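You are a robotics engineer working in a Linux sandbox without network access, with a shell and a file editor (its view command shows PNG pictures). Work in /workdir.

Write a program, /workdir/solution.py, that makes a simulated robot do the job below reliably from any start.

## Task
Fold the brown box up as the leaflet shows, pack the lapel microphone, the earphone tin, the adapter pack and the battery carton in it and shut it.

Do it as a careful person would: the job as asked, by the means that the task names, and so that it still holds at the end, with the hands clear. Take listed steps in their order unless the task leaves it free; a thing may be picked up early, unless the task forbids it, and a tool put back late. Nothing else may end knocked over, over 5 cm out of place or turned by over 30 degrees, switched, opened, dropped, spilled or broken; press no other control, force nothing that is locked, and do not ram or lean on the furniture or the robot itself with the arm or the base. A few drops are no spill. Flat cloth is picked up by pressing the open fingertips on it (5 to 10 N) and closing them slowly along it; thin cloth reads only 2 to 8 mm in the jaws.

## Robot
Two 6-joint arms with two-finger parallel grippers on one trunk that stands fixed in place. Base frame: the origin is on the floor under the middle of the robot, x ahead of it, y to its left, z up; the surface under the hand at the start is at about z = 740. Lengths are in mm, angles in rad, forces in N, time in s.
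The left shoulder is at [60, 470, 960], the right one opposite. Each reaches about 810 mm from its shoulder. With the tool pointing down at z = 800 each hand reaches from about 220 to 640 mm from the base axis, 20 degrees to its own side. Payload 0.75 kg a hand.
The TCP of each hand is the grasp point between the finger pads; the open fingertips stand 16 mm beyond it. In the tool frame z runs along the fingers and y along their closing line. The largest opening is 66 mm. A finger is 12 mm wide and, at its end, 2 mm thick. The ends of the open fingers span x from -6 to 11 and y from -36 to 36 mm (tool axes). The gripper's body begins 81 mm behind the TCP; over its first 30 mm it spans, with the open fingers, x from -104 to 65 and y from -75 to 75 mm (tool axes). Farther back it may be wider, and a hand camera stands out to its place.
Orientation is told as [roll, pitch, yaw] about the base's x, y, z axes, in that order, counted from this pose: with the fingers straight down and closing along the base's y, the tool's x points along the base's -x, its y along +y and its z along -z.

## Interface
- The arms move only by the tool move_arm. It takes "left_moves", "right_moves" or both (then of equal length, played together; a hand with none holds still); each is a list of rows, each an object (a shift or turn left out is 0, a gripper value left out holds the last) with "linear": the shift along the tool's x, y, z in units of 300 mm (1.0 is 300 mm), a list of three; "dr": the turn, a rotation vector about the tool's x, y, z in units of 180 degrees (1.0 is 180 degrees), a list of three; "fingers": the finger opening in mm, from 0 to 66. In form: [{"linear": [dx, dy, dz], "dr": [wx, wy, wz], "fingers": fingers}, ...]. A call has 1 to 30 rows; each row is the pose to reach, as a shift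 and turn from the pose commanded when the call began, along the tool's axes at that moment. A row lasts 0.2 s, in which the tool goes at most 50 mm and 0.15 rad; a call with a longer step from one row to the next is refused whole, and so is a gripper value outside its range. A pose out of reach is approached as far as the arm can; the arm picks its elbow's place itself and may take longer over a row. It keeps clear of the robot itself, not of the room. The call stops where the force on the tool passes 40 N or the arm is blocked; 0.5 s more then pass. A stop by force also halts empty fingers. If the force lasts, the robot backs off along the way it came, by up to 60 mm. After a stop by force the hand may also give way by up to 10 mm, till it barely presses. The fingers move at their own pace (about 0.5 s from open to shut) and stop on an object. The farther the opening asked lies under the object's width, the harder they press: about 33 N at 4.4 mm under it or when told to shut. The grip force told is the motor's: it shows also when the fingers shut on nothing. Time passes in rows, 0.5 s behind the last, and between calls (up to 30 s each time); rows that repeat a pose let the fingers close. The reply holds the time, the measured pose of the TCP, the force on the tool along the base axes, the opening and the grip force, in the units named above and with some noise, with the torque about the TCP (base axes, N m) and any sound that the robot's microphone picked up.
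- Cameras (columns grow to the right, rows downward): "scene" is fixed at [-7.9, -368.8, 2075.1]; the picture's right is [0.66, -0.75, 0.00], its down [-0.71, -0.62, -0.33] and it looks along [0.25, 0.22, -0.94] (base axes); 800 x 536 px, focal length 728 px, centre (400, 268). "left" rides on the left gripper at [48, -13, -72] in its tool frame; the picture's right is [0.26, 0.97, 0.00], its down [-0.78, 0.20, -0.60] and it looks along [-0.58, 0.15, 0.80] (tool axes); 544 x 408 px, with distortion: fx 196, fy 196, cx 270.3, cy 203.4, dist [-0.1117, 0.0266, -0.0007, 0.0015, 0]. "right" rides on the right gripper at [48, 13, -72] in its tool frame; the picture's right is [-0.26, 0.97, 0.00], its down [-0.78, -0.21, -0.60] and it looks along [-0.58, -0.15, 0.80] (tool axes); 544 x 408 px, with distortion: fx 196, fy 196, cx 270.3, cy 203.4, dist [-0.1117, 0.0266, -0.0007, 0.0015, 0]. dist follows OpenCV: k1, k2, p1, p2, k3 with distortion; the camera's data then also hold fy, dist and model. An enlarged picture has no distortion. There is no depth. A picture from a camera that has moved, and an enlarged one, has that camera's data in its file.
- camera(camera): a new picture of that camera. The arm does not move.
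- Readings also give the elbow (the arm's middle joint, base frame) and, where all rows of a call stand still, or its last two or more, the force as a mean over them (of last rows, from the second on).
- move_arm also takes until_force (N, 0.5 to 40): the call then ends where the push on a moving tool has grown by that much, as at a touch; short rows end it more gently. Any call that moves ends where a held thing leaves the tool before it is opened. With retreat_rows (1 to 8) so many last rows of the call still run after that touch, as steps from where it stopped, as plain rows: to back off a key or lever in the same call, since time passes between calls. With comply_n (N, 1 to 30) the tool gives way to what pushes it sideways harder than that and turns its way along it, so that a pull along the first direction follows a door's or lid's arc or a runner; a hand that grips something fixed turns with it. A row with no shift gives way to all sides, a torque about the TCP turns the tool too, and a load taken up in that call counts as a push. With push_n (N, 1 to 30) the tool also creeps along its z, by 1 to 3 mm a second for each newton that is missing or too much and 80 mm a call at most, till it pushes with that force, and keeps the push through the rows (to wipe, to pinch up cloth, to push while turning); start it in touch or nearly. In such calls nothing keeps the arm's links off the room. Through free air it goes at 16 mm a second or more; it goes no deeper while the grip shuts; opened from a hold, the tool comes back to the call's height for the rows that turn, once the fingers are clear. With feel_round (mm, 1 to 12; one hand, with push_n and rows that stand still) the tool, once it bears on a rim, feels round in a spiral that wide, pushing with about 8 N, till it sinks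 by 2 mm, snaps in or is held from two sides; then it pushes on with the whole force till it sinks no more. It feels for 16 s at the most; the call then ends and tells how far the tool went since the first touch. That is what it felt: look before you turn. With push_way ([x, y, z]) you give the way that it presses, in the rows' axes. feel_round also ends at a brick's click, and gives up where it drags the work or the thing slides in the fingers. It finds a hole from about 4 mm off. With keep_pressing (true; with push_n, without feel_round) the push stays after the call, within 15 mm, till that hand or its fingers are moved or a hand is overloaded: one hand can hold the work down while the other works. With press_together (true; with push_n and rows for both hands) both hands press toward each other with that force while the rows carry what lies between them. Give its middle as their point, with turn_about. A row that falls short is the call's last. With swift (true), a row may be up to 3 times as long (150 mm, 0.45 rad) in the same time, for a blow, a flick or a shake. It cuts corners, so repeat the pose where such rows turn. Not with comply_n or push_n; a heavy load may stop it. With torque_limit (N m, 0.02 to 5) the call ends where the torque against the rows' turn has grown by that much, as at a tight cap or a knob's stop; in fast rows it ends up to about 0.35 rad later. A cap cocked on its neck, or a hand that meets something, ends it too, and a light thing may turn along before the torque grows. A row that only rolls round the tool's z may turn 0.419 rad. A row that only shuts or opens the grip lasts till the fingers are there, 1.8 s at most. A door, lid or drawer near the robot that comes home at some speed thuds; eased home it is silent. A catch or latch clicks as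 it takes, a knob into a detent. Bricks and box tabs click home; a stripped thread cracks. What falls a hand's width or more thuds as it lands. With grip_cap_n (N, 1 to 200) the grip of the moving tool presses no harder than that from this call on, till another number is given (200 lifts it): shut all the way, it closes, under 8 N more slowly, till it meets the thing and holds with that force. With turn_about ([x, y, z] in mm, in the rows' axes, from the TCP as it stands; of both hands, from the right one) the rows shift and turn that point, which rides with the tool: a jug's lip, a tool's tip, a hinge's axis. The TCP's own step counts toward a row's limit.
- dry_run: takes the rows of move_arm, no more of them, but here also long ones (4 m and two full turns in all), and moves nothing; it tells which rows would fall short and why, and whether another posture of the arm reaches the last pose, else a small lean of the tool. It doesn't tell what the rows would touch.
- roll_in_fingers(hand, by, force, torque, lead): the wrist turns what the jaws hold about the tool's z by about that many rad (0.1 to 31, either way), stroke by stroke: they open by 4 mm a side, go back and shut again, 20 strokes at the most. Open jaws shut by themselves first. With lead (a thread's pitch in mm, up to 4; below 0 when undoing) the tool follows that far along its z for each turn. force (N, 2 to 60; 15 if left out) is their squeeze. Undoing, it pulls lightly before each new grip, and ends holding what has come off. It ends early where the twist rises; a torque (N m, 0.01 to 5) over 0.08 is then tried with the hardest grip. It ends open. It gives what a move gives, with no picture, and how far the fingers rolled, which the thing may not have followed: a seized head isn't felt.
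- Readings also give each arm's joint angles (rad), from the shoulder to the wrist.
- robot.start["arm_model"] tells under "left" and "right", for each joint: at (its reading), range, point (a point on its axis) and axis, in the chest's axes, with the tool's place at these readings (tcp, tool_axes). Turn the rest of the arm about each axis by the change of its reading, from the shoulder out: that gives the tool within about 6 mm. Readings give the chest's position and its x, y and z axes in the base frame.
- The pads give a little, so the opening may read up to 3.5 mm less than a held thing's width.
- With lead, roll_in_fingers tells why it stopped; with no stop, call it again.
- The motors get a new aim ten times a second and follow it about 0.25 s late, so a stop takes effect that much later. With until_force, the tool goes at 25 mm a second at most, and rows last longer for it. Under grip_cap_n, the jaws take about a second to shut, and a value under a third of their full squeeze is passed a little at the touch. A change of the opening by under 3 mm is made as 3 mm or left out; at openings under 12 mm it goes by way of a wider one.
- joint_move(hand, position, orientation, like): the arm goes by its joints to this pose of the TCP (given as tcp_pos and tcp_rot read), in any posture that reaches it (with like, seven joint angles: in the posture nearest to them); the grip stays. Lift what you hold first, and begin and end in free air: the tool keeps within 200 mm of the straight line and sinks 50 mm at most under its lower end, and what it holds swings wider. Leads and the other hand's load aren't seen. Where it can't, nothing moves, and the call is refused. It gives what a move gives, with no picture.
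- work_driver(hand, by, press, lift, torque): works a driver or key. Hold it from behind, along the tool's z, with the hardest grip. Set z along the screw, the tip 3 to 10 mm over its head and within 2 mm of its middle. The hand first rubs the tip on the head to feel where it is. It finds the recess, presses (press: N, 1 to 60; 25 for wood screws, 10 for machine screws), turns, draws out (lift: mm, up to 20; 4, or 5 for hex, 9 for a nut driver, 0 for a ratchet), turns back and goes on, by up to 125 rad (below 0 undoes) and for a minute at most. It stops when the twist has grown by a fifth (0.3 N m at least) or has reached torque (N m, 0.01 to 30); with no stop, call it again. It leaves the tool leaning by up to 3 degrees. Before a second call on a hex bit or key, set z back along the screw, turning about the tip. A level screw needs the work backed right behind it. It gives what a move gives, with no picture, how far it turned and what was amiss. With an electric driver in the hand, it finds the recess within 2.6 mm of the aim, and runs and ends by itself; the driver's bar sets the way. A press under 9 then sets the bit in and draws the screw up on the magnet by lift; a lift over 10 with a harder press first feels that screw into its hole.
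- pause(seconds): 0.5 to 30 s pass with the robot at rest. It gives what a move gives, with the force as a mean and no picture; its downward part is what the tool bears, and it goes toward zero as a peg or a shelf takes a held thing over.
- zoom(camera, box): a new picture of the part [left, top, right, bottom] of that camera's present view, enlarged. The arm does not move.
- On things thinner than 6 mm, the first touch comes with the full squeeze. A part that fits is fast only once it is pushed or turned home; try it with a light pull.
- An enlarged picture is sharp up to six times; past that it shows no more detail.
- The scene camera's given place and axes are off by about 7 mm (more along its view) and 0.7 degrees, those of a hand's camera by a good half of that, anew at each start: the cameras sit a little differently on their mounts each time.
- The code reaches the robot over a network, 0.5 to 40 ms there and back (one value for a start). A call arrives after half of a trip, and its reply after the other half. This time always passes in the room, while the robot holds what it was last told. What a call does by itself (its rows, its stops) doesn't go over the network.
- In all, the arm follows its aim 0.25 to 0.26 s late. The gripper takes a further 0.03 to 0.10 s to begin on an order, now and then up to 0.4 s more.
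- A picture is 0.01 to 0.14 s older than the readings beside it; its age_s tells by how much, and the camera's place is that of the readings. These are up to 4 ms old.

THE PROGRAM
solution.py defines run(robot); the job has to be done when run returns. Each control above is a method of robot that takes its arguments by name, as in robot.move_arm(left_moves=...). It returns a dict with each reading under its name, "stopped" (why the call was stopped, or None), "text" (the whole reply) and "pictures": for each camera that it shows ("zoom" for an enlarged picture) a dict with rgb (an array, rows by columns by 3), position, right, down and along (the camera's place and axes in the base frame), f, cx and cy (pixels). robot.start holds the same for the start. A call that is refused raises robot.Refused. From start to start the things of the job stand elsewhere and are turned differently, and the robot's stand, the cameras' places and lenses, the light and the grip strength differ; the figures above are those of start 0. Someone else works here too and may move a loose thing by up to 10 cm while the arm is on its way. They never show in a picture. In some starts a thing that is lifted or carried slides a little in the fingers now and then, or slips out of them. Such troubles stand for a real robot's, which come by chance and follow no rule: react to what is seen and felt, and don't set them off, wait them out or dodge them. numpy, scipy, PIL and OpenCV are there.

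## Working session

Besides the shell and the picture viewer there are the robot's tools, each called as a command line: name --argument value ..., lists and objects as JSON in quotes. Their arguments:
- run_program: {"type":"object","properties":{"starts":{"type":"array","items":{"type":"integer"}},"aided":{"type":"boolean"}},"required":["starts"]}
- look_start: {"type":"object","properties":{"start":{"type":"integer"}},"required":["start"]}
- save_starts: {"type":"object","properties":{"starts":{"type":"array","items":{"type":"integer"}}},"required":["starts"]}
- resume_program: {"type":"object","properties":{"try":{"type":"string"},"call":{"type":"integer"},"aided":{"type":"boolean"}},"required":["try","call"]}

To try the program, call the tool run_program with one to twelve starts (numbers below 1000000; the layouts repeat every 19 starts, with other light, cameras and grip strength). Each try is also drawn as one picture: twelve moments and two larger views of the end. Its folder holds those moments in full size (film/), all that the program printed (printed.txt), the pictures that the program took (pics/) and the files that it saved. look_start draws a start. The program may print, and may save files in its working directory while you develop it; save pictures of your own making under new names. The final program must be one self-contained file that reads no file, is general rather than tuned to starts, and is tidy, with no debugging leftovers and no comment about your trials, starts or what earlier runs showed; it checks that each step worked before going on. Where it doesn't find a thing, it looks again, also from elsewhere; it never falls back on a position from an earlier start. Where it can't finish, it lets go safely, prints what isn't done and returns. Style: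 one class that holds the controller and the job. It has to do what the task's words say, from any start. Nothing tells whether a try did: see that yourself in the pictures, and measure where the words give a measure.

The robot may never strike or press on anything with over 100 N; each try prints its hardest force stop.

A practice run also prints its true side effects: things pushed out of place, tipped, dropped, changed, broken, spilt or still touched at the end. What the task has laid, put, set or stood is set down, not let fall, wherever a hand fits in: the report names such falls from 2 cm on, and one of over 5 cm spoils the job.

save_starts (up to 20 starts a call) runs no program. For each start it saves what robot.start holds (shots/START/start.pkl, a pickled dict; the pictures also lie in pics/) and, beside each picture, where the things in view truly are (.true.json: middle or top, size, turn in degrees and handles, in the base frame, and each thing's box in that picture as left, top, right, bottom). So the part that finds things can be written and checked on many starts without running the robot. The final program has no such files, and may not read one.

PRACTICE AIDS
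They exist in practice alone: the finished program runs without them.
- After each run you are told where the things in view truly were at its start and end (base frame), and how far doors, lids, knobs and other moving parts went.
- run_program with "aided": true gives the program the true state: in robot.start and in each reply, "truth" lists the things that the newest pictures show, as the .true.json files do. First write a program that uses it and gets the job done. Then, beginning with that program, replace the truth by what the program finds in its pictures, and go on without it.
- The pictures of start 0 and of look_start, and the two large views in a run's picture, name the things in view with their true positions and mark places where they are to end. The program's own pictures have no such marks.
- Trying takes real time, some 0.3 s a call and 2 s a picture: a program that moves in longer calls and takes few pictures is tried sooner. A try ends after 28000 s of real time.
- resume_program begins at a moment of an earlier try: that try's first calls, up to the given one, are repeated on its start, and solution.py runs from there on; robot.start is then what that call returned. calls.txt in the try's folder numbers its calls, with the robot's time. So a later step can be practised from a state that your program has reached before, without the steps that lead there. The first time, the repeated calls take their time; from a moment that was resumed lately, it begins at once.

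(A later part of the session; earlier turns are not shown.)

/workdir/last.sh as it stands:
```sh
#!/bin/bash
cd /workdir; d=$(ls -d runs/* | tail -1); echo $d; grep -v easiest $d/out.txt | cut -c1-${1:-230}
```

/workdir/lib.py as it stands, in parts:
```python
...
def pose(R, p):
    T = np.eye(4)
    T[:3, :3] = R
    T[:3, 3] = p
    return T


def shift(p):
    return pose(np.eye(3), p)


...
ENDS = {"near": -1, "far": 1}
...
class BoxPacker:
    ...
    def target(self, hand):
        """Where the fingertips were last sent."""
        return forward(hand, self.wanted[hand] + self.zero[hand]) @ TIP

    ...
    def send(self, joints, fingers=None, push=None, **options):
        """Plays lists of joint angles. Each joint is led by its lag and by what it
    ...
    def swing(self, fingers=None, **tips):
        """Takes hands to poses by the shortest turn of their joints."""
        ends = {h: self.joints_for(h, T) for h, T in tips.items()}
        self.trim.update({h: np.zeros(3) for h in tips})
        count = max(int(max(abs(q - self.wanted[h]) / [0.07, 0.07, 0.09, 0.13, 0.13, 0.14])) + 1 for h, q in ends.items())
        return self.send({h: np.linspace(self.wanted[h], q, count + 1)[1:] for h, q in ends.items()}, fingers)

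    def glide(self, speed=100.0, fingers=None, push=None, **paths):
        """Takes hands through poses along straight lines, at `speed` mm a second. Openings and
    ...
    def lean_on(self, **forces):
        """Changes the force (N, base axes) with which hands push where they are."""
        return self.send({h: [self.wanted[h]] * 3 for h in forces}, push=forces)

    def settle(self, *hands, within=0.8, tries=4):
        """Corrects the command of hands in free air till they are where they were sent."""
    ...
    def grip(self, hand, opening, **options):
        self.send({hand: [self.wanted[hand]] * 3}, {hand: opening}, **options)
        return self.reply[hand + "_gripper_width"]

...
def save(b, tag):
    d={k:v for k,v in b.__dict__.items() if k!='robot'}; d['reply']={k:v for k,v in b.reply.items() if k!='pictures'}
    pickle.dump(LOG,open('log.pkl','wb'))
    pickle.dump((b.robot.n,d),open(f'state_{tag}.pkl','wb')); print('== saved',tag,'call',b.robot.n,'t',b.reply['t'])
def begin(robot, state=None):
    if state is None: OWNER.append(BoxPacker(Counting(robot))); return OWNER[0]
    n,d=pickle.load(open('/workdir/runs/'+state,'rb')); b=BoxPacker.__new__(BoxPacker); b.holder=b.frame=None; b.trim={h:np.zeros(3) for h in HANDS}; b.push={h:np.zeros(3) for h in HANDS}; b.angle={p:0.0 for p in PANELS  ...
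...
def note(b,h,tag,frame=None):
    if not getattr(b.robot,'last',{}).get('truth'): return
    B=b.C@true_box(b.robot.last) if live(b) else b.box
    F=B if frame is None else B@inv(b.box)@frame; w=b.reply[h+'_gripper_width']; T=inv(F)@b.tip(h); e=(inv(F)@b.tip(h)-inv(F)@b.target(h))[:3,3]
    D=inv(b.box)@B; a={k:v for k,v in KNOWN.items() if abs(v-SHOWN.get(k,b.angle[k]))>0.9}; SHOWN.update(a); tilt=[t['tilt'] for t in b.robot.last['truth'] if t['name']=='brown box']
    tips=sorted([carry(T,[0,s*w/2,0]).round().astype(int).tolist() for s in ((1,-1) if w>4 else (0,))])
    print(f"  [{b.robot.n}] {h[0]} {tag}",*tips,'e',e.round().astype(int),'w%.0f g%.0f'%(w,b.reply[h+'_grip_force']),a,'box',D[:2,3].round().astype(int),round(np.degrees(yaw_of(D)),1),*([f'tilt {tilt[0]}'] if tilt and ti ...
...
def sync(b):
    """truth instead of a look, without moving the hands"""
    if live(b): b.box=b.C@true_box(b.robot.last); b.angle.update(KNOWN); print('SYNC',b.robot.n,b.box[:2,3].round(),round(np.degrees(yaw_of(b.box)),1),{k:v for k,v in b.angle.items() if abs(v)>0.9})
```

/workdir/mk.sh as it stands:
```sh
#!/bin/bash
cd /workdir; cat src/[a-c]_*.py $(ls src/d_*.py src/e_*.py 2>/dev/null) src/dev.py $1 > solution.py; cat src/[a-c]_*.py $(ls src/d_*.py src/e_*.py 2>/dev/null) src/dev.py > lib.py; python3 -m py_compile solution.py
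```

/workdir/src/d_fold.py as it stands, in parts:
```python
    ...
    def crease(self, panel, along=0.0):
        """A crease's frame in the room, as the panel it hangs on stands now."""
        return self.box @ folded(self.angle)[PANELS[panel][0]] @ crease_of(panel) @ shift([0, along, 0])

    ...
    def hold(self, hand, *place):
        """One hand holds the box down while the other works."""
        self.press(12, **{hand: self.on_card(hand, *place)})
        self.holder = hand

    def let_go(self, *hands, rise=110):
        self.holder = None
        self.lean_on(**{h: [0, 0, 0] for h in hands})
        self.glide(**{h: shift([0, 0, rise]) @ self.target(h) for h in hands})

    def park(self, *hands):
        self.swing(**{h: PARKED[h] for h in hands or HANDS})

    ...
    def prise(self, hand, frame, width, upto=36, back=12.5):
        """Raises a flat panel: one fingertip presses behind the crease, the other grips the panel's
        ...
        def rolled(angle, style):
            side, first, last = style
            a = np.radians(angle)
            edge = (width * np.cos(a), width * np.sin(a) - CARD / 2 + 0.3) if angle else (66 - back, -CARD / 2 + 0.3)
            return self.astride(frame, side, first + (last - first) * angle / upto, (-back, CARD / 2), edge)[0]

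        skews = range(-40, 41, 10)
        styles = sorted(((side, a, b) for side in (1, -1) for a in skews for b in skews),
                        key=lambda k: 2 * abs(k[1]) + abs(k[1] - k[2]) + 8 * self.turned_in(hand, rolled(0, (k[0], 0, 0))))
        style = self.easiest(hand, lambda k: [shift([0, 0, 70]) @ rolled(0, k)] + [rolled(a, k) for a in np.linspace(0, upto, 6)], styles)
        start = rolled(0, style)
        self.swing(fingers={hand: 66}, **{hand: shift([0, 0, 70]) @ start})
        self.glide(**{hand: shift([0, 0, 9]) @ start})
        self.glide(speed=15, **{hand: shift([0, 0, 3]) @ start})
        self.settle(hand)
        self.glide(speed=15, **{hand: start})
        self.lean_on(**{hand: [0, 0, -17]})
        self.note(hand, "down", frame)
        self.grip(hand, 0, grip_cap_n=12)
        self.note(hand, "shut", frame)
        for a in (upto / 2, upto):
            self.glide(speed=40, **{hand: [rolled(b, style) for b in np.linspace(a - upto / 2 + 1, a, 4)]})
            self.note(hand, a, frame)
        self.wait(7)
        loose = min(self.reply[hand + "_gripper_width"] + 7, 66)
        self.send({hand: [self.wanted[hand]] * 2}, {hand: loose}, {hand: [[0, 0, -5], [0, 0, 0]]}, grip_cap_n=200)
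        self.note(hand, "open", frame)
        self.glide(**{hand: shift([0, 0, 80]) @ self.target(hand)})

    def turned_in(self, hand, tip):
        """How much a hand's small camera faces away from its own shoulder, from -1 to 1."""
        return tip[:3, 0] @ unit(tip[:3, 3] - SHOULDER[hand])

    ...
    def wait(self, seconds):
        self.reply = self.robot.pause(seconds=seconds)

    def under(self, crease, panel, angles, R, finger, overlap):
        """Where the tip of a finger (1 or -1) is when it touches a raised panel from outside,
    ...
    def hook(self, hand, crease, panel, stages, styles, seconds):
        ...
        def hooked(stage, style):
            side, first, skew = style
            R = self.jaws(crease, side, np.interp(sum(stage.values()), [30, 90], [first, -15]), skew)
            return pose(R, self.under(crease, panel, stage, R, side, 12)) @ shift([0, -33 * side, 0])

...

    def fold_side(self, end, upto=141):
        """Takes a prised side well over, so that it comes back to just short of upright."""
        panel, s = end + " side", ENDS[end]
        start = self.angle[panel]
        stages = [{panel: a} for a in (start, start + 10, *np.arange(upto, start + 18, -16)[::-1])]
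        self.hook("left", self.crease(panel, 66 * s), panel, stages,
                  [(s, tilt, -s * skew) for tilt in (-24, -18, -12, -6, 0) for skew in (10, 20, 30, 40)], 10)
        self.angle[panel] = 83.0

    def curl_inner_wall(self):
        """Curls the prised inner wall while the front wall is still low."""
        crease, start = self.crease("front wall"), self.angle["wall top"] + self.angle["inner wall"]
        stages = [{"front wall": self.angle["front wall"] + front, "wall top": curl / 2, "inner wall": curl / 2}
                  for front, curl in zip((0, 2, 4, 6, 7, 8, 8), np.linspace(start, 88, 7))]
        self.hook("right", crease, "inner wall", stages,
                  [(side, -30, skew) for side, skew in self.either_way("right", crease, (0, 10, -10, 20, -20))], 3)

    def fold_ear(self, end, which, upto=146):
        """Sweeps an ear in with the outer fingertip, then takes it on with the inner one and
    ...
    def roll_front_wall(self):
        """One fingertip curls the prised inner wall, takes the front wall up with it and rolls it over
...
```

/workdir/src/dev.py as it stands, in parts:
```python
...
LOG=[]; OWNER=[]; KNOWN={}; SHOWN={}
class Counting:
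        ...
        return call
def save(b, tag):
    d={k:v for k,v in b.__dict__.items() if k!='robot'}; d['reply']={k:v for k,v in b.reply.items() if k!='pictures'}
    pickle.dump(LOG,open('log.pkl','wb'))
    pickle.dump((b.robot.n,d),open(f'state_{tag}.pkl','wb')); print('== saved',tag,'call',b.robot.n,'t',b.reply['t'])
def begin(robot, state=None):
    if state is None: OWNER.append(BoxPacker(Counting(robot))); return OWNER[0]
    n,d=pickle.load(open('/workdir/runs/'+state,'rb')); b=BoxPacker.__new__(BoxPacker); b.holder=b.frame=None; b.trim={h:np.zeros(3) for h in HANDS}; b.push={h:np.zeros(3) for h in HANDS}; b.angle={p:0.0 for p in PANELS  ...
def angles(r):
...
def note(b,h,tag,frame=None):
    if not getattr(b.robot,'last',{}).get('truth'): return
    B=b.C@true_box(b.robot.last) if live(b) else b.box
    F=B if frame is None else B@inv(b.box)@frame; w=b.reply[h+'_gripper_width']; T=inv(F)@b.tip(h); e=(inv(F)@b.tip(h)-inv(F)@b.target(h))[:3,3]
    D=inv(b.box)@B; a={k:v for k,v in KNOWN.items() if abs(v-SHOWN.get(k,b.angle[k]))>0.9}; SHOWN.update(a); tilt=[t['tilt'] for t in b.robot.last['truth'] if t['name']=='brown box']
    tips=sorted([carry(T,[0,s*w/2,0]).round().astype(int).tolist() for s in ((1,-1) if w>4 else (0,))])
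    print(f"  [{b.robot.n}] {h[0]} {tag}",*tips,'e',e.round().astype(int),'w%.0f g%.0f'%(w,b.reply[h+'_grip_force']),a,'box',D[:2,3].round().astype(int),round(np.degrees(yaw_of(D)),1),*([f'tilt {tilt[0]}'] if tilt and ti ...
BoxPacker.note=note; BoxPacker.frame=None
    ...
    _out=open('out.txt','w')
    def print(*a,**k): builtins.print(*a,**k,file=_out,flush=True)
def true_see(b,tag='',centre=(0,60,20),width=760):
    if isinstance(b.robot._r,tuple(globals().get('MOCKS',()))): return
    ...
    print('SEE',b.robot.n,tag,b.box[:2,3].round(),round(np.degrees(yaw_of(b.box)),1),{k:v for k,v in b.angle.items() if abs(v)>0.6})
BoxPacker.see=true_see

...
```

```bash
cd /workdir; ./last.sh 200 | head -90; ls runs/025_start14 | head -40; ls tmp pics | head -60
```

```text
runs/025_start14
SEE 45 slid [439.  85.] 0.3 {'near wing': 0.7}
  [56] r down [-1, 1, 1] [65, 1, -2] e [ 0  1 -1] w66 g0 {} box [0 0] -0.0
  [57] r shut [1, 1, 1] [58, 1, -2] e [-2  0 -1] w57 g10 {} box [ 0 -1] 0.0
  [58] r 19.0 [1, 1, 3] [42, 1, 15] e [ 1 -4  0] w44 g11 {'wall top': 1.4, 'inner wall': 16.4} box [0 0] 0.1
  [59] r 38 [-2, 1, 6] [34, 0, 30] e [ 1 -4  0] w43 g10 {'inner wall': 33.5} box [0 0] 0.1
  [61] r open [-3, 1, 5] [37, 1, 33] e [2 0 2] w49 g0 {'wall top': -0.9, 'inner wall': 12.6} box [1 0] 0.7
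SEE 67 p1 [440.  85.] 0.9 {'wall top': -0.9, 'inner wall': 12.6, 'near wing': 0.7}
  [80] l down [-12, 3, 1] [54, 2, -1] e [0 2 0] w66 g0 {'wall top': 0.3} box [1 1] 0.2
  [81] l shut [-9, 3, 1] [50, 1, -2] e [2 2 0] w59 g10 {} box [-1  2] 1.1
  [82] l 20.0 [-9, 2, 1] [46, 0, 14] e [ 4  1 -1] w57 g10 {'near side': 18.8} box [-1  2] 1.1
  [83] l 40 [-7, 2, 1] [39, 0, 28] e [ 6  1 -1] w53 g11 {'near side': 38.2} box [-1  2] 1.1
  [85] l open [-8, 2, 2] [42, 1, 32] e [7 2 1] w59 g0 {'near side': 17.8} box [-1  2] 1.1
  [96] l down [-11, -9, 0] [55, -10, -2] e [-1  1 -2] w66 g0 {} box [-1  2] 1.1
  [97] l shut [-11, -9, 0] [48, -9, -2] e [-3  1 -2] w59 g12 {} box [0 3] 0.6
  [98] l 20.0 [-7, -9, 2] [45, -9, 14] e [-1  3 -2] w54 g9 {'far side': 19.2} box [-2  3] 1.5
  [99] l 40 [-2, -10, 3] e [-16   2 -14] w3 g0 {'far side': 3.1} box [-1  3] 1.2
  [101] l open [7, -7, 10] [12, -8, 13] e [-5  4 -6] w6 g0 {} box [-1  3] 1.3
SEE 107 p2 [440.  87.] 2.2 {'inner wall': 12.7, 'near side': 17.8, 'near wing': 0.7, 'far side': 3.1}
== saved prised call 107 t 202.6
  [116] l beside [-11, 0, 30] [49, 0, 3] e [-1 -1  0] w66 g0 {} box [0 0] -0.0
  [117] l f0 [-1.  0.  1.] [-18, 2, 31] [42, 1, 4] e [3 1 0] w66 g1 {} box [0 0] -0.0
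  [118] l f1 [ 1. -0. -1.] [-21, 2, 36] [40, 1, 9] e [ 4  1 -3] w66 g0 {'near side': 25.2} box [0 0] -0.0
  [119] l f2 [2. 1. 1.] [-29, 1, 46] [32, 1, 21] e [ 2 -1 -2] w66 g0 {'near side': 42.2} box [1 1] -0.7
  [120] l f3 [3. 0. 2.] [-39, 1, 52] [24, 1, 30] e [ 2 -1 -2] w66 g0 {'near side': 56.9} box [1 1] -0.8
  [121] l f4 [ 4. -0.  3.] [-50, 1, 58] [13, 1, 38] e [ 1 -1  1] w66 g1 {'near side': 73.2} box [1 1] -0.8
  [122] l f5 [ 6. -2.  0.] [-62, 0, 57] [2, 0, 39] e [ 0 -1  1] w66 g0 {'near side': 90.3} box [1 1] -0.8
  [123] l f6 [ 8. -4. -2.] [-74, 0, 56] [-11, 0, 38] e [-2 -1  1] w66 g1 {'near side': 109.3} box [1 1] -0.9
  [124] l f7 [ 7. -5. -3.] [-84, 2, 52] [-21, 3, 34] e [-2  1  2] w66 g1 {'near side': 124.2} box [1 1] -0.9
  [125] l f8 [ 6. -4. -4.] [-90, 3, 48] [-27, 3, 29] e [0 2 4] w66 g0 {'near back ear': -1.4, 'near side': 135.5, 'near front ear': -1.5} box [1 0] -0.9
  [126] l insist [ 7. -5. -7.] [-92, 3, 46] [-28, 3, 28] e [-2  2  2] w66 g0 {'near back ear': -7.3, 'near side': 138.3, 'near front ear': -7.3} box [1 0] -0.9
  [127] l insist [ 6. -4. -8.] [-92, 2, 45] [-28, 3, 28] e [-2  2  2] w66 g1 {'near back ear': -9.2, 'near front ear': -9.2} box [1 0] -0.9
  [128] l insist [ 5. -3. -8.] [-93, 3, 45] [-29, 3, 27] e [-2  2  2] w66 g0 {'near back ear': -10.5, 'near side': 139.8, 'near front ear': -10.6} box [1 0] -0.9
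  [129] l held [-93, 2, 45] [-29, 3, 27] e [-3  2  1] w66 g0 {'near back ear': -12.3, 'near front ear': -12.4} box [1 0] -1.0
  [130] l back [-43, -1, 57] [19, 0, 37] e [-1 -2  0] w66 g0 {'near back ear': -0.3, 'near side': 83.5, 'near front ear': -0.3} box [1 0] -1.0
  [136] l beside [-10, 1, 17] [54, 2, 4] e [-3  0 -1] w66 g0 {} box [1 0] -0.9
  [137] l f0 [ 2. -1. -1.] [-18, 3, 19] [46, 4, 6] e [0 2 2] w66 g0 {} box [1 0] -0.9
  [138] l f1 [ 4. -3. -3.] [-21, 2, 18] [44, 3, 5] e [1 1 1] w66 g1 {} box [1 0] -0.9
  [139] l f2 [ 4. -3. -3.] [-30, 0, 27] [35, 1, 13] e [-2 -1 -1] w66 g0 {} box [1 0] -0.9
  [140] l f3 [ 5. -3. -3.] [-36, 0, 39] [29, 1, 24] e [-2  0 -1] w66 g0 {} box [1 0] -1.0
  [141] l f4 [ 7. -4. -4.] [-42, -1, 49] [22, 1, 34] e [ 2 -1  0] w66 g0 {} box [1 0] -1.0
  [142] l f5 [ 5. -3. -3.] [-54, 0, 55] [10, 2, 39] e [1 0 0] w66 g0 {} box [1 0] -1.0
  [143] l f6 [ 4. -2. -3.] [-63, -1, 57] [0, 0, 41] e [ 2 -1  0] w66 g0 {} box [1 0] -1.0
  [144] l f7 [ 2. -1. -2.] [-75, 0, 56] [-12, 1, 40] e [0 0 1] w66 g0 {} box [1 1] -1.0
  [145] l f8 [ 2. -1. -2.] [-86, 0, 51] [-22, 1, 34] e [-1  0  0] w66 g0 {} box [1 1] -1.0
  [146] l f9 [ 3. -2. -2.] [-93, 0, 45] [-30, 2, 28] e [0 1 0] w66 g0 {} box [1 1] -1.0
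  [147] l held [-93, 0, 46] [-30, 1, 30] e [0 0 2] w66 g0 {} box [0 1] -1.0
  [148] l back [-51, 1, 54] [12, 2, 38] e [-4  0 -1] w66 g0 {} box [0 1] -1.0
SEE 154 sides [440.  87.] 1.2 {'inner wall': 12.8, 'near side': 83.4, 'far side': 2.4}
== saved sides call 154 t 281.1
calls.txt
film
film.png
log.pkl
out.txt
pics
printed.txt
s_045_slid.png
s_067_p1.png
s_107_p2.png
s_154_sides.png
solution.py
state_prised.pkl
state_sides.pkl
v_045_slid.pkl
v_067_p1.pkl
v_107_p2.pkl
v_154_sides.pkl
pics:

tmp:
a.png
b.png
sheet0.png
sheet12.png
sheet18.png
sheet6.png
t.py
```

View /workdir/start0/pics/000_scene.png

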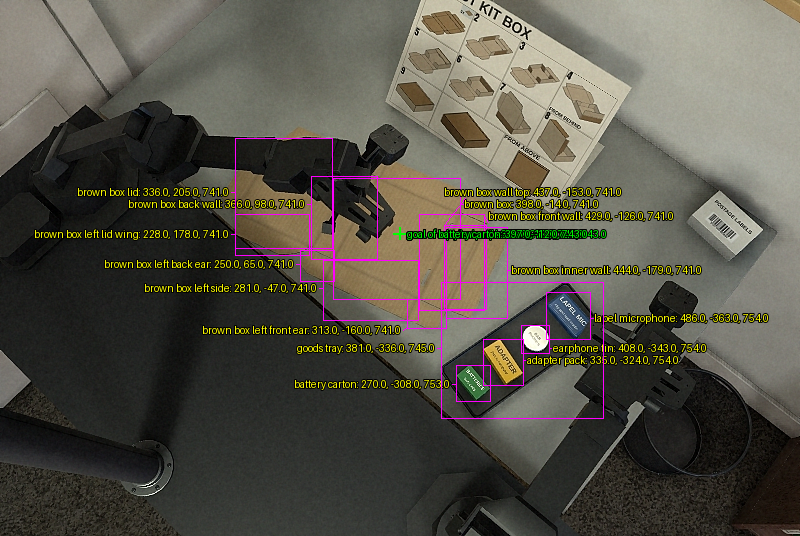

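```bash
cd /workdir; python3 - <<'E'
import re
s=open('src/d_fold.py').read()
a=s.index("        start = rolled(0, style)\n"); b=s.index("    def turned_in")
s=s[:a]+'''        start = rolled(0, style)
        self.swing(fingers={hand: 66}, **{hand: shift([0, 0, 70]) @ start})
        for _ in range(3):
            self.glide(fingers={hand: 66}, **{hand: [shift([0, 0, 50]) @ start, shift([0, 0, 9]) @ start]})
            self.glide(speed=15, **{hand: shift([0, 0, 3]) @ start})
            self.settle(hand)
            self.glide(speed=15, **{hand: start})
            self.lean_on(**{hand: [0, 0, -17]})
            self.grip(hand, 0, grip_cap_n=12)
            self.note(hand, "shut", frame)
            self.glide(speed=40, **{hand: [rolled(a, style) for a in np.linspace(1, upto, 8)]})
            self.note(hand, upto, frame)
            self.wait(7)
            opening = self.reply[hand + "_gripper_width"]
            self.send({hand: [self.wanted[hand]] * 2}, {hand: min(opening + 7, 66)}, {hand: [[0, 0, -5], [0, 0, 0]]}, grip_cap_n=200)
            self.note(hand, "open", frame)
            self.glide(**{hand: shift([0, 0, 80]) @ self.target(hand)})
            if opening > width / 2:
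                return

'''+s[b:]
open('src/d_fold.py','w').write(s)
E
cat > e11.py <<'E'
def run(robot):
    b=begin(robot,'025_start14/state_sides.pkl')
    b.hold('right',0,-115,35,82)
    b.prise('left',b.crease('far side',66),49.1,upto=40); b.angle['far side']=16
    b.let_go('right'); b.park(); b.see('p2')
    n=b.note
    b.note=lambda *a:None
    b.hold('right',0,-48,35,82)
    b.fold_side('far')
    b.let_go('right'); b.park(); b.see('sides')
    for which,holder,spot in (('front','left',(0,48,35,-82)),('back','right',(0,-48,35,82))):
        b.hold(holder,*spot)
        for end in ENDS: b.fold_ear(end,which)
        b.let_go(holder); b.park(); b.see(which)
    del b.note; save(b,'ears')
    b.hold('left',0,48,35,-82)
    b.curl_inner_wall(); b.angle.update({'wall top':18,'inner wall':20}); sync(b); save(b,'curled')
    b.roll_front_wall()
    b.let_go('left'); b.park(); b.see('wall'); save(b,'wall')
E
./mk.sh e11.py; cat mock.py | head -60
```

```text
"""offline kinematic stand-in: checks reach, wrist margin and clearances of a script"""
from lib import *
import lib
from scipy.spatial import ConvexHull
import itertools
def boxv(x,y,z): return np.array(list(itertools.product(x,y,z)),float)
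def hand_parts(w,hand):
    P={}
    for s in (1,-1):
        v=np.vstack([boxv((-3,8.4),(0,2),(16,)),boxv((-19,24),(5.5,25.5),(-37,)),boxv((-24,29),(7,28),(-53,)),boxv((-17,22),(7,28),(-75,))])
        P['f%+d'%s]=(v+[0,w/2,0])*[1,s,1]
    P['rail']=boxv((-22,22),(-76,76),(-99,-74)); P['body']=boxv((-28,28),(-30,30),(-200,-99))
    P['d405']=np.vstack([boxv((-104,),(-25,25),(-128,-103)),boxv((-62,),(-25,25),(-146,-118)),boxv((-25,),(-12,12),(-125,-88))])
    c=13*MIRROR[hand]; P['cam']=np.vstack([boxv((38,65),(c-12,c+12),(-93,-68)),boxv((20,),(c-4,c+4),(-95,-88))])
    return P
def dense(v,step=7):
    H=ConvexHull(v); out=[v]
    for s in H.simplices:
        a,b,c=v[s]; n=int(max(np.linalg.norm(b-a),np.linalg.norm(c-a),np.linalg.norm(c-b))/step)+1
        out.append([a+(b-a)*i/n+(c-a)*j/n for i in range(n+1) for j in range(n+1-i)])
    p=np.vstack(out); return p[np.unique((p/(step*0.6)).round(),axis=0,return_index=True)[1]]
_c={}
def cached(w,hand):
    k=(round(w),hand)
    if k not in _c: _c[k]={n:(v,np.unique(ConvexHull(v).equations.round(5),axis=0),np.vstack([v,dense(v)])) for n,v in hand_parts(k[0],hand).items()}
    return _c[k]
def hand_gap(Tl,wl,Tr,wr):
    best=(1e9,); D=inv(Tl)@Tr
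    for n,(v,E,_) in cached(wl,'left').items():
        for m,(_,_,p) in cached(wr,'right').items():
            best=min(best,((carry(D,p)@E[:,:3].T+E[:,3]).max(1).min(),n,m))
    return best
def panel_solids(A):
    F=folded({p:A.get(p,0) for p in PANELS}); return {n:carry(F[n],[(x,y,z) for x,y in PANELS[n][3] for z in (0,2.8)]) for n in PANELS}
_d={}
def flat_dense(n):
    if n not in _d: _d[n]=dense(np.array([(x,y,z) for x,y in PANELS[n][3] for z in (0,2.8)],float),5)
    return _d[n]
def panel_gaps(A,T,w,hand,lim=6,skip=()):
    """T: TCP pose in the box frame"""
    out={}
    for n,F in folded({p:A.get(p,0) for p in PANELS}).items():
        p=carry(inv(T)@F,flat_dense(n)); p=p[(abs(p-[0,0,-90])<[125,95,125]).all(1)]
        if not len(p): continue
        for m,(_,E,_) in cached(w,hand).items():
            if m in skip: continue
            d=(p@E[:,:3].T+E[:,3]).max(1).min()
            if d<lim: out[n+'/'+m]=round(float(d),1)
    return out
def render(A,hands,view=(200,35),size=(420,330),scale=0.85,centre=(0,20,60),title=''):
    az,el=np.radians(view); d=-np.array([np.cos(el)*np.cos(az),np.cos(el)*np.sin(az),np.sin(el)]); r=unit(np.cross(d,[0,0,1])); dn=np.cross(d,r)
    W,H=size; im=np.full((H,W,3),235,np.uint8); zb=np.full((H,W),1e9)
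    S=[(v,(200,150,90)) for v in panel_solids(A).values()]
    for h,(T,w) in hands.items(): S+=[(carry(T,v),(90,110,190) if h=='left' else (190,80,80)) for v in hand_parts(w,h).values()]
    for v,col in S:
        Hh=ConvexHull(v); q=(v-centre)@np.c_[r,dn,d]; q[:,:2]=q[:,:2]*scale+[W/2,H/2]
        for s,e in zip(Hh.simplices,Hh.equations):
            if e[:3]@d>-1e-3: continue
            m=np.zeros((H,W),np.uint8); cv2.fillConvexPoly(m,np.round(q[s,:2]*16).astype(np.int32),1,shift=4); ii,jj=np.nonzero(m)
            co=np.linalg.lstsq(np.c_[q[s,:2],np.ones(3)],q[s,2],rcond=None)[0]; z=np.clip(co[0]*jj+co[1]*ii+co[2],q[s,2].min(),q[s,2].max()); k=z<zb[ii,jj]
```

resume_program --try "025_start14" --call 154 --aided true

```text
start 14: the program crashed; ended at 413 s after 68 calls; force stops 0; side effects: kit box is still touched; kit box front is still touched; picture: runs/026_start14/film.png
truly, at the start (base frame, mm): brown box middle [427.0, 28.0, 741.0], turned -6.0 degrees; lapel microphone middle [560.0, -266.0, 754.0], turned -80.0 degrees; brown box inside top [427.0, 30.0, 743.0], turned -6.0 degrees; earphone tin middle [480.0, -276.0, 754.0], turned -83.0 degrees; adapter pack middle [405.0, -284.0, 754.0], turned -86.0 degrees; battery carton middle [339.0, -292.0, 753.0], turned -79.0 degrees; goods tray middle [453.0, -279.0, 745.0], turned -83.0 degrees; brown box left side middle [307.0, 42.0, 741.0], turned to 0.0 degrees (shut 90.0, open 0.0); brown box left front ear middle [294.0, -75.0, 741.0], turned to -0.0 degrees (shut 90.0, open 0.0); brown box front wall middle [414.0, -87.0, 741.0], turned to -0.0 degrees (shut 90.0, open 0.0); brown box inner wall middle [408.0, -142.0, 741.0], turned to 0.0 degrees (shut 90.0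, open 0.0); brown box wall top middle [411.0, -115.0, 741.0], turned to -0.0 degrees (shut 90.0, open 0.0); brown box left back ear middle [320.0, 157.0, 741.0], turned to 0.0 degrees (shut 90.0, open 0.0); brown box back wall middle [440.0, 144.0, 741.0], turned to -0.0 degrees (shut 90.0, open 0.0); brown box right side middle [548.0, 14.0, 741.0], turned to 0.0 degrees (shut 90.0, open 0.0); brown box right front ear middle [534.0, -102.0, 741.0], turned to -0.0 degrees (shut 90.0, open 0.0)
truly, at the end (base frame, mm): brown box middle [430.0, 93.0, 741.0], turned 8.0 degrees; lapel microphone middle [560.0, -266.0, 754.0], turned -80.0 degrees; brown box inside top [430.0, 95.0, 743.0], turned 8.0 degrees; adapter pack middle [405.0, -284.0, 754.0], turned -86.0 degrees; battery carton middle [339.0, -292.0, 753.0], turned -79.0 degrees; brown box right front ear middle [564.0, -7.0, 752.0], turned to 0.2 degrees (shut 90.0, open 0.0); brown box back wall middle [415.0, 208.0, 741.0], turned to 0.1 degrees (shut 90.0, open 0.0); brown box left side middle [331.0, 79.0, 766.0], turned to 80.8 degrees (shut 90.0, open 0.0); brown box left back ear middle [315.0, 194.0, 766.0], turned to -0.3 degrees (shut 90.0, open 0.0); brown box wall top middle [450.0, -50.0, 742.0], turned to 0.4 degrees (shut 90.0, open 0.0); brown box front wall middle [446.0, -22.0, 741.0], turned to -0.0 degrees (shut 90.0, open 0.0); brown box inner wall middle [454.0, -76.0, 747.0], turned to 12.9 degrees (shut 90.0, open 0.0); brown box right side middle [548.0, 109.0, 752.0], turned to 24.1 degrees (shut 90.0, open 0.0); brown box right back ear middle [532.0, 224.0, 751.0], turned to 0.1 degrees (shut 90.0, open 0.0); brown box left front ear middle [372.0, -6.0, 770.0], turned to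 86.6 degrees (shut 90.0, open 0.0); brown box lid middle [399.0, 318.0, 742.0], turned to -0.1 degrees (shut 90.0, open 0.0)
truly, parts that move: brown box left side turns from 90 (shut) to 0 (open) degrees: 0 at the start, 0 to 140.4 on the way, 80.8 at the end; brown box left front ear turns from 90 (shut) to 0 (open) degrees: -0 at the start, -12.4 to 145.8 on the way, 86.6 at the end; brown box front wall turns from 90 (shut) to 0 (open) degrees: -0 at the start, -0.2 to 0.5 on the way, -0 at the end; brown box inner wall turns from 90 (shut) to 0 (open) degrees: 0 at the start, 0 to 33.8 on the way, 12.9 at the end; brown box wall top turns from 90 (shut) to 0 (open) degrees: -0 at the start, -0.9 to 1.5 on the way, 0.4 at the end; brown box left back ear turns from 90 (shut) to 0 (open) degrees: 0 at the start, -12.3 to 0.1 on the way, -0.3 at the end; brown box back wall turns from 90 (shut) to 0 (open) degrees: -0 at the start, -0.7 to 0.2 on the way, 0.1 at the end; brown box right side turns from 90 (shut) to 0 (open) degrees: 0 at the start, 0 to 49.5 on the way, 24.1 at the end
Traceback (most recent call last):
  File "solution.py", line 960, in run
    for end in ENDS: b.fold_ear(end,which)
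                     ~~~~~~~~~~^^^^^^^^^^^
  File "solution.py", line 808, in fold_ear
    self.glide(**{hand: beside})
    ~~~~~~~~~~^^^^^^^^^^^^^^^^^^
  File "solution.py", line 478, in glide
    joints[h] += [self.joints_for(h, blend(p[i], p[i + 1], (k + 1) / count)) for k in range(count)]
                  ~~~~~~~~~~~~~~~^^^^^^^^^^^^^^^^^^^^^^^^^^^^^^^^^^^^^^^^^^^
  File "solution.py", line 411, in joints_for
    raise GiveUp(f"the {hand} hand can't reach {tip[:3, 3].round()}")
<run_path>.GiveUp: the right hand can't reach [565. -19. 687.]
```

```bash
cd /workdir; ./last.sh 220
```

```text
runs/026_start14
  [168] l shut [-13, -7, 1] [48, -7, -2] e [-2 -1 -2] w62 g13 {} box [1 1] -0.1
  [169] l 40 [0, -7, 3] [40, -7, 25] e [ 2  4 -3] w46 g13 {'far side': 33.9} box [-4  2] 1.7
  [171] l open [-3, -10, 3] [41, -12, 29] e [ 0  1 -1] w52 g0 {'far side': 15.1} box [-5  2] 2.1
SEE 177 p2 [435.  89.] 3.3 {'inner wall': 12.8, 'near side': 83.2, 'far side': 15.1}
SEE 203 sides [428.  93.] 7.5 {'inner wall': 12.9, 'near side': 83.2, 'far side': 24.1}
```

View /workdir/runs/026_start14/film.png

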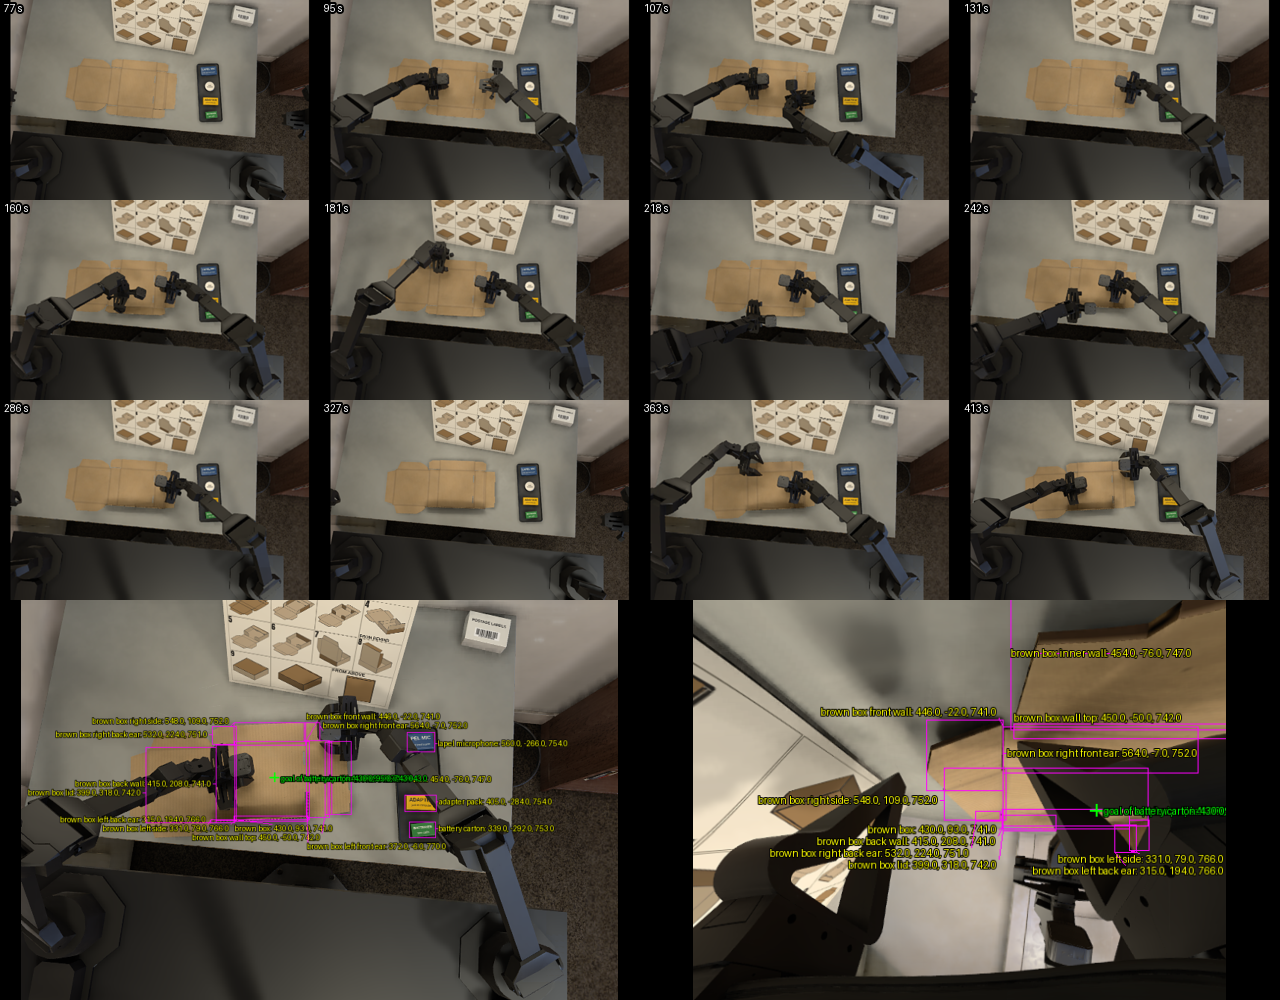

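```bash
cd /workdir; sed -n 60,120p mock.py; sed -n 176,205p runs/026_start14/calls.txt | cut -c1-200
```

```text
            co=np.linalg.lstsq(np.c_[q[s,:2],np.ones(3)],q[s,2],rcond=None)[0]; z=np.clip(co[0]*jj+co[1]*ii+co[2],q[s,2].min(),q[s,2].max()); k=z<zb[ii,jj]
            zb[ii[k],jj[k]]=z[k]; im[ii[k],jj[k]]=np.array(col)*(0.55+0.45*abs(e[:3]@unit([0.3,0.5,0.8])))
    cv2.putText(im,title,(4,14),0,0.45,(0,0,0)); return im
class Mock:
    Refused=Exception
    def __init__(s,b):
        s.b=b; s.cmd={h:b.command[h].copy() for h in HANDS}; s.w={h:b.reply[h+'_gripper_width'] for h in HANDS}; s.start=b.reply; s.trace=[]; s.k=0
    def move_arm(s,left_moves=None,right_moves=None,**kw):
        M={h:m for h,m in (('left',left_moves),('right',right_moves)) if m}; c0=dict(s.cmd); s.k+=1
        for i in range(len(next(iter(M.values())))):
            for h,m in M.items():
                s.cmd[h]=c0[h]@pose(rotmat(np.array(m[i]['dr'])*np.pi),np.array(m[i]['linear'])*300); s.w[h]=m[i].get('fingers',s.w[h])
            s.trace.append((s.k,dict(s.cmd),dict(s.w),dict(s.b.angle),s.b.box.copy()))
        r={'stopped':None,'text':'','t':0}
        for h in HANDS:
            q=inverse(h,s.cmd[h]); r[h+'_joint angles']=np.insert(q,2,0); r[h+'_gripper_width']=s.w[h]; r[h+'_wrist_force']=[0,0,0]; r[h+'_tcp_pos']=s.cmd[h][:3,3]; r[h+'_tcp_rot']=Rotation.from_matrix(s.cmd[h][:3,:3]@DOWN).as_euler('xyz')
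        return r
    def pause(s,seconds): return s.b.reply
    def report(s):
        W={}
        def low(k,v,info):
            if k not in W or v<W[k][0]: W[k]=(round(float(v),1),info)
        for k,cmd,w,A,B in s.trace:
            T={}
            for h in HANDS:
                q=inverse(h,cmd[h]); T[h]=forward(h,q+s.b.zero[h]); low(h+' q5',np.degrees(q[4]),k); low(h+' lim',np.degrees(min((q-JOINT_LOW).min(),(JOINT_HIGH-q).min())),k); low(h+' elbow',np.degrees(q[2])-11.3,k)
                for n,(v,_,_) in cached(w[h],h).items():
                    p=carry(T[h],v)
                    if n[0]!='f': low(h+' table',p[:,2].min()-TABLE,(k,n))
                    low(h+' stand',np.maximum(p[:,0]-180,p[:,2]-835).min(),(k,n))
            for h in HANDS:
                if np.linalg.norm(T[h][:3,3]-B[:3,3])<420:
                    for key,g in panel_gaps(A,inv(B)@T[h],w[h],h,lim=8,skip=('f+1','f-1')).items(): low(h[0]+' '+key,g,k)
            if apart(T['left'],T['right'])[0]<350: g=hand_gap(T['left'],w['left'],T['right'],w['right']); low('hands',g[0],(k,)+g[1:])
        print('MOCK',{k:v for k,v in W.items() if v[0]<20})
if __name__=='__main__':
    import sys
    ns={}; src=open(sys.argv[1]).read(); ns.update(vars(lib)); keep={}
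    def mbegin(robot,state=None):
        n,d=pickle.load(open('/workdir/runs/'+state,'rb')); b=BoxPacker.__new__(BoxPacker); b.holder=None; b.trim={h:np.zeros(3) for h in HANDS}; b.push={h:np.zeros(3) for h in HANDS}; b.angle={p:0.0 for p in PANELS if p!='floor'}; b.__dict__.update(d)
        for h in HANDS: b.command[h]=forward(h,b.wanted[h])
        lib.lag=lambda *a:0; lib.JOINT_STIFFNESS[:]=1e12; BoxPacker.firmer=lambda *a:np.zeros(3); keep['m']=Mock(b); b.robot=Counting(keep['m'],n); print('RESUME',state.split('/')[0],n); return b
    lib.MOCKS=(Mock,)
    nop=lambda *a,**k:None
    ns.update(begin=mbegin,sync=nop,snap=nop,hsnap=nop,save=nop,show=nop); exec(src,ns)
    try: ns['run'](None)
    finally: keep['m'].report()
176 326.6 s camera
177 326.6 s zoom
178 330.9 s move_arm
179 332.4 s move_arm
180 333.5 s move_arm
181 334.6 s move_arm
182 339.0 s move_arm
183 340.3 s move_arm
184 341.2 s move_arm
185 341.9 s move_arm
186 342.7 s move_arm
187 343.6 s move_arm
188 344.3 s move_arm
189 345.4 s move_arm
190 346.4 s move_arm
191 347.5 s move_arm
192 348.4 s move_arm
193 349.3 s move_arm
194 350.2 s move_arm
195 351.1 s move_arm
196 361.6 s pause
197 363.4 s move_arm
198 364.9 s move_arm
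199 366.0 s move_arm
200 367.7 s move_arm
201 371.6 s move_arm
202 371.6 s camera
203 371.7 s zoom
204 375.4 s move_arm
205 377.2 s move_arm
```

```bash
cd /workdir; python3 - <<'E'
s=open('src/dev.py').read()
s=s.replace("""    print(f"  [{b.robot.n}] {h[0]} {tag}",""","""    nprint(f"  [{b.robot.n}] {h[0]} {tag}",""")
s=s.replace("""    def print(*a,**k): builtins.print(*a,**k,file=_out,flush=True)
""","""    _notes=open('notes.txt','w')
    def nprint(*a,**k): builtins.print(*a,**k,file=_notes,flush=True)
    def print(*a,**k): builtins.print(*a,**k,file=_out,flush=True); nprint(*a,**k)
else: nprint=print
""")
s=s.replace("BoxPacker.see=true_see","    save(b,tag,quiet=True)\nBoxPacker.see=true_see")
s=s.replace("def save(b, tag):","def save(b, tag, quiet=False):")
s=s.replace("""open(f'state_{tag}.pkl','wb')); print('== saved',tag,'call',b.robot.n,'t',b.reply['t'])""","""open(f'state_{b.robot.n}.pkl','wb')); quiet or print('== saved',tag,'call',b.robot.n,'t',b.reply['t'])""")
s=s.replace("    pickle.dump(LOG,open('log.pkl','wb'))\n","    d['KNOWN']=dict(KNOWN); d.pop('note',None)\n")
s=s.replace("b.__dict__.update(d); b.robot=Counting(robot,n)","KNOWN.update(d.pop('KNOWN',{})); b.__dict__.update(d); b.robot=Counting(robot,n)")
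open('src/dev.py','w').write(s)
E
cat > notes.sh <<'E'
#!/bin/bash
# notes.sh from to [run] : notes of calls in a range
cd /workdir; d=${3:+runs/$3*}; d=${d:-$(ls -d runs/* | tail -1)}
awk -v a=$1 -v b=$2 '{ if (match($0,/^  \[[0-9]+\]/)) n=substr($0,4,RLENGTH-4)+0; else if ($1=="SEE") n=$2+0; if (n>=a && n<=b) print }' $d/notes.txt | sed 's/  */ /g; s/, /,/g; s/\[ /[/g; s/{} //; s/'"'"'//g' | cut -c1-220
E
chmod +x notes.sh
cat > e11.py <<'E'
def run(robot):
    b=begin(robot,'025_start14/state_sides.pkl')
    b.hold('right',0,-115,35,82)
    b.prise('left',b.crease('far side',66),49.1,upto=40); b.angle['far side']=16
    b.let_go('right'); b.park(); b.see('p2')
    b.hold('right',0,-48,35,82)
    b.fold_side('far')
    b.let_go('right'); b.park(); b.see('sides')
E
./mk.sh e11.py
```

```text
(no output)
```

resume_program --try "025_start14" --call 154 --aided true

```text
start 14: the program ran to its end; ended at 374 s after 52 calls; force stops 0; side effects: none; picture: runs/027_start14/film.png
truly, at the start (base frame, mm): brown box middle [427.0, 28.0, 741.0], turned -6.0 degrees; lapel microphone middle [560.0, -266.0, 754.0], turned -80.0 degrees; brown box inside top [427.0, 30.0, 743.0], turned -6.0 degrees; earphone tin middle [480.0, -276.0, 754.0], turned -83.0 degrees; adapter pack middle [405.0, -284.0, 754.0], turned -86.0 degrees; battery carton middle [339.0, -292.0, 753.0], turned -79.0 degrees; goods tray middle [453.0, -279.0, 745.0], turned -83.0 degrees; brown box left side middle [307.0, 42.0, 741.0], turned to 0.0 degrees (shut 90.0, open 0.0); brown box left front ear middle [294.0, -75.0, 741.0], turned to -0.0 degrees (shut 90.0, open 0.0); brown box front wall middle [414.0, -87.0, 741.0], turned to -0.0 degrees (shut 90.0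, open 0.0); brown box inner wall middle [408.0, -142.0, 741.0], turned to 0.0 degrees (shut 90.0, open 0.0); brown box wall top middle [411.0, -115.0, 741.0], turned to -0.0 degrees (shut 90.0, open 0.0); brown box left back ear middle [320.0, 157.0, 741.0], turned to 0.0 degrees (shut 90.0, open 0.0); brown box back wall middle [440.0, 144.0, 741.0], turned to -0.0 degrees (shut 90.0, open 0.0); brown box right side middle [548.0, 14.0, 741.0], turned to 0.0 degrees (shut 90.0, open 0.0); brown box right front ear middle [534.0, -102.0, 741.0], turned to -0.0 degrees (shut 90.0, open 0.0)
truly, at the end (base frame, mm): brown box middle [435.0, 92.0, 742.0], turned 6.0 degrees; lapel microphone middle [560.0, -266.0, 754.0], turned -80.0 degrees; brown box inside top [435.0, 93.0, 743.0], turned 6.0 degrees; earphone tin middle [480.0, -276.0, 754.0], turned -83.0 degrees; adapter pack middle [405.0, -284.0, 754.0], turned -86.0 degrees; battery carton middle [339.0, -292.0, 753.0], turned -79.0 degrees; brown box lid flap middle [402.0, 424.0, 742.0], turned to 0.3 degrees (shut 90.0, open 0.0); brown box left lid wing middle [301.0, 310.0, 742.0], turned to 0.6 degrees (shut 90.0, open 0.0); brown box lid middle [412.0, 318.0, 741.0], turned to 0.0 degrees (shut 90.0, open 0.0); goods tray middle [453.0, -279.0, 745.0], turned -83.0 degrees; brown box right lid wing middle [523.0, 332.0, 742.0], turned to 0.3 degrees (shut 90.0, open 0.0); brown box left back ear middle [324.0, 197.0, 766.0], turned to -0.3 degrees (shut 90.0, open 0.0); brown box back wall middle [423.0, 207.0, 741.0], turned to -0.0 degrees (shut 90.0, open 0.0); brown box right back ear middle [526.0, 217.0, 765.0], turned to -1.1 degrees (shut 90.0, open 0.0)
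truly, parts that move: brown box left side turns from 90 (shut) to 0 (open) degrees: 0 at the start, 0 to 83.4 on the way, 83.2 at the end; brown box left front ear turns from 90 (shut) to 0 (open) degrees: -0 at the start, -0.3 to -0 on the way, -0.3 at the end; brown box front wall turns from 90 (shut) to 0 (open) degrees: -0 at the start, -0.1 to 0.2 on the way, 0 at the end; brown box inner wall turns from 90 (shut) to 0 (open) degrees: 0 at the start, 0 to 12.9 on the way, 12.9 at the end; brown box wall top turns from 90 (shut) to 0 (open) degrees: -0 at the start, -0 to 0.6 on the way, 0.6 at the end; brown box left back ear turns from 90 (shut) to 0 (open) degrees: 0 at the start, -0.3 to 0 on the way, -0.3 at the end; brown box back wall turns from 90 (shut) to 0 (open) degrees: -0 at the start, -0 to 0.1 on the way, -0 at the end; brown box right side turns from 90 (shut) to 0 (open) degrees: 0 at the start, 0 to 134.8 on the way, 75.8 at the end
```

```bash
cd /workdir; ./notes.sh 0 999
```

```text
 easiest left (1,-10,-10) 0.9
 [168] l shut [-12,-6,1] [48,-5,-2] e [-1 0 -2] w60 g12 box [1 1] -0.2
 [169] l 40 [0,-5,2] [40,-6,25] e [2 5 -3] w46 g12 {far side: 34.3} box [-4 2] 1.7
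 [171] l open [-1,-6,3] [44,-7,29] e [3 5 -1] w52 g0 {far side: 15.3} box [-5 2] 2.0
SEE 177 p2 [436. 89.] 3.3 {inner wall: 12.8,near side: 83.3,far side: 15.3}
 easiest left (1,-18,-40) 1.4
 [186] l beside [-8,0,25] [55,-1,5] e [1 1 0] w66 g0 box [1 1] -0.0
 [187] l f0 [-1. 0. 0.] [-18,1,25] [45,0,5] e [3 2 0] w66 g0 box [1 1] -0.0
 [188] l f1 [-3. 1. 1.] [-20,0,32] [43,0,12] e [4 1 0] w66 g1 {far side: 23.5} box [1 1] -0.0
 [189] l f2 [-6. 2. 3.] [-27,2,45] [36,0,24] e [2 6 -1] w66 g1 {far side: 40.1} box [-1 3] 1.6
 [190] l f3 [-4. -1. 2.] [-35,2,52] [28,1,32] e [3 7 -2] w66 g0 {far side: 52.3} box [-1 2] 1.8
 [191] l f4 [-4. -3. 2.] [-45,1,57] [18,0,39] e [4 5 0] w66 g0 {far side: 67.2} box [-2 2] 1.9
 [192] l f5 [-4. -4. 2.] [-60,-7,63] [4,-9,46] e [-1 -2 4] w66 g0 {far side: 86.0} box [-2 3] 2.0
 [193] l f6 [-3. -5. -1.] [-68,-6,61] [-4,-9,45] e [2 -3 5] w66 g1 {far side: 96.6} box [-2 3] 2.0
 [194] l f7 [-3. -4. -3.] [-80,-7,57] [-16,-10,41] e [-1 -4 5] w66 g1 {far side: 114.0} box [-2 3] 2.0
 [195] l f8 [-2. -4. -6.] [-91,-7,49] [-27,-10,32] e [-4 -4 3] w66 g1 {far side: 134.5} box [-2 3] 2.1
 [196] l insist [0. -4. -9.] [-91,-6,48] [-27,-10,32] e [-4 -4 3] w66 g0 {far front ear: -1.0,far back ear: -0.9} box [-2 3] 2.0
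 [197] l insist [2. -4. -10.] [-91,-6,46] [-27,-9,31] e [-3 -3 1] w66 g0 box [-2 3] 2.0
 [198] l insist [3. -3. -10.] [-87,-1,46] [-23,-4,30] e [0 2 1] w66 g1 {far side: 131.7} box [-2 3] 2.1
 [199] l held [-85,-2,46] [-21,-5,30] e [1 2 1] w66 g1 {far side: 129.7} box [-2 3] 2.2
 [200] l back [-41,-5,58] [23,-7,40] e [-1 0 1] w66 g0 {far side: 75.9} box [-2 3] 2.2
SEE 206 sides [433. 91.] 5.4 {inner wall: 12.9,near side: 83.2,far side: 75.8,far front ear: -1.1,far back ear: -1.1}
```

```bash
cd /workdir; python3 - <<'E'
s=open('src/d_fold.py').read()
s=s.replace("return pose(R, self.under(crease, panel, stage, R, side, 12)) @ shift([0, -33 * side, 0])","return pose(R, self.under(crease, panel, stage, R, side, 16)) @ shift([0, -33 * side, 0])")
s=s.replace("def fold_side(self, end, upto=141):","def fold_side(self, end, upto=148):")
s=s.replace("for skew in (10, 20, 30, 40)], 10)","for skew in (10, 20, 30, 40)], 20)")
open('src/d_fold.py','w').write(s)
E
cat > e11.py <<'E'
def run(robot):
    b=begin(robot,'027_start14/state_206.pkl')
    b.hold('right',0,-48,35,82)
    b.fold_side('far')
    b.let_go('right'); b.park(); b.see('sides')
    for which,holder,spot in (('front','left',(0,48,35,-82)),('back','right',(0,-48,35,82))):
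        b.hold(holder,*spot)
        for end in ENDS: b.fold_ear(end,which)
        b.let_go(holder); b.park(); b.see(which)
    b.hold('left',0,48,35,-82)
    b.curl_inner_wall(); b.angle.update({'wall top':18,'inner wall':20}); sync(b); save(b,'curled')
    b.roll_front_wall()
    b.let_go('left'); b.park(); b.see('wall')
E
./mk.sh e11.py; python3 mock.py e11.py | tail -3
```

```text
  easiest right (-1, 20) 0.2
['stopped', 'text', 't'] ['']
MOCK {'left lim': (17.4, 7), 'right q5': (13.7, 94), 'right lim': (6.0, 33)}
```

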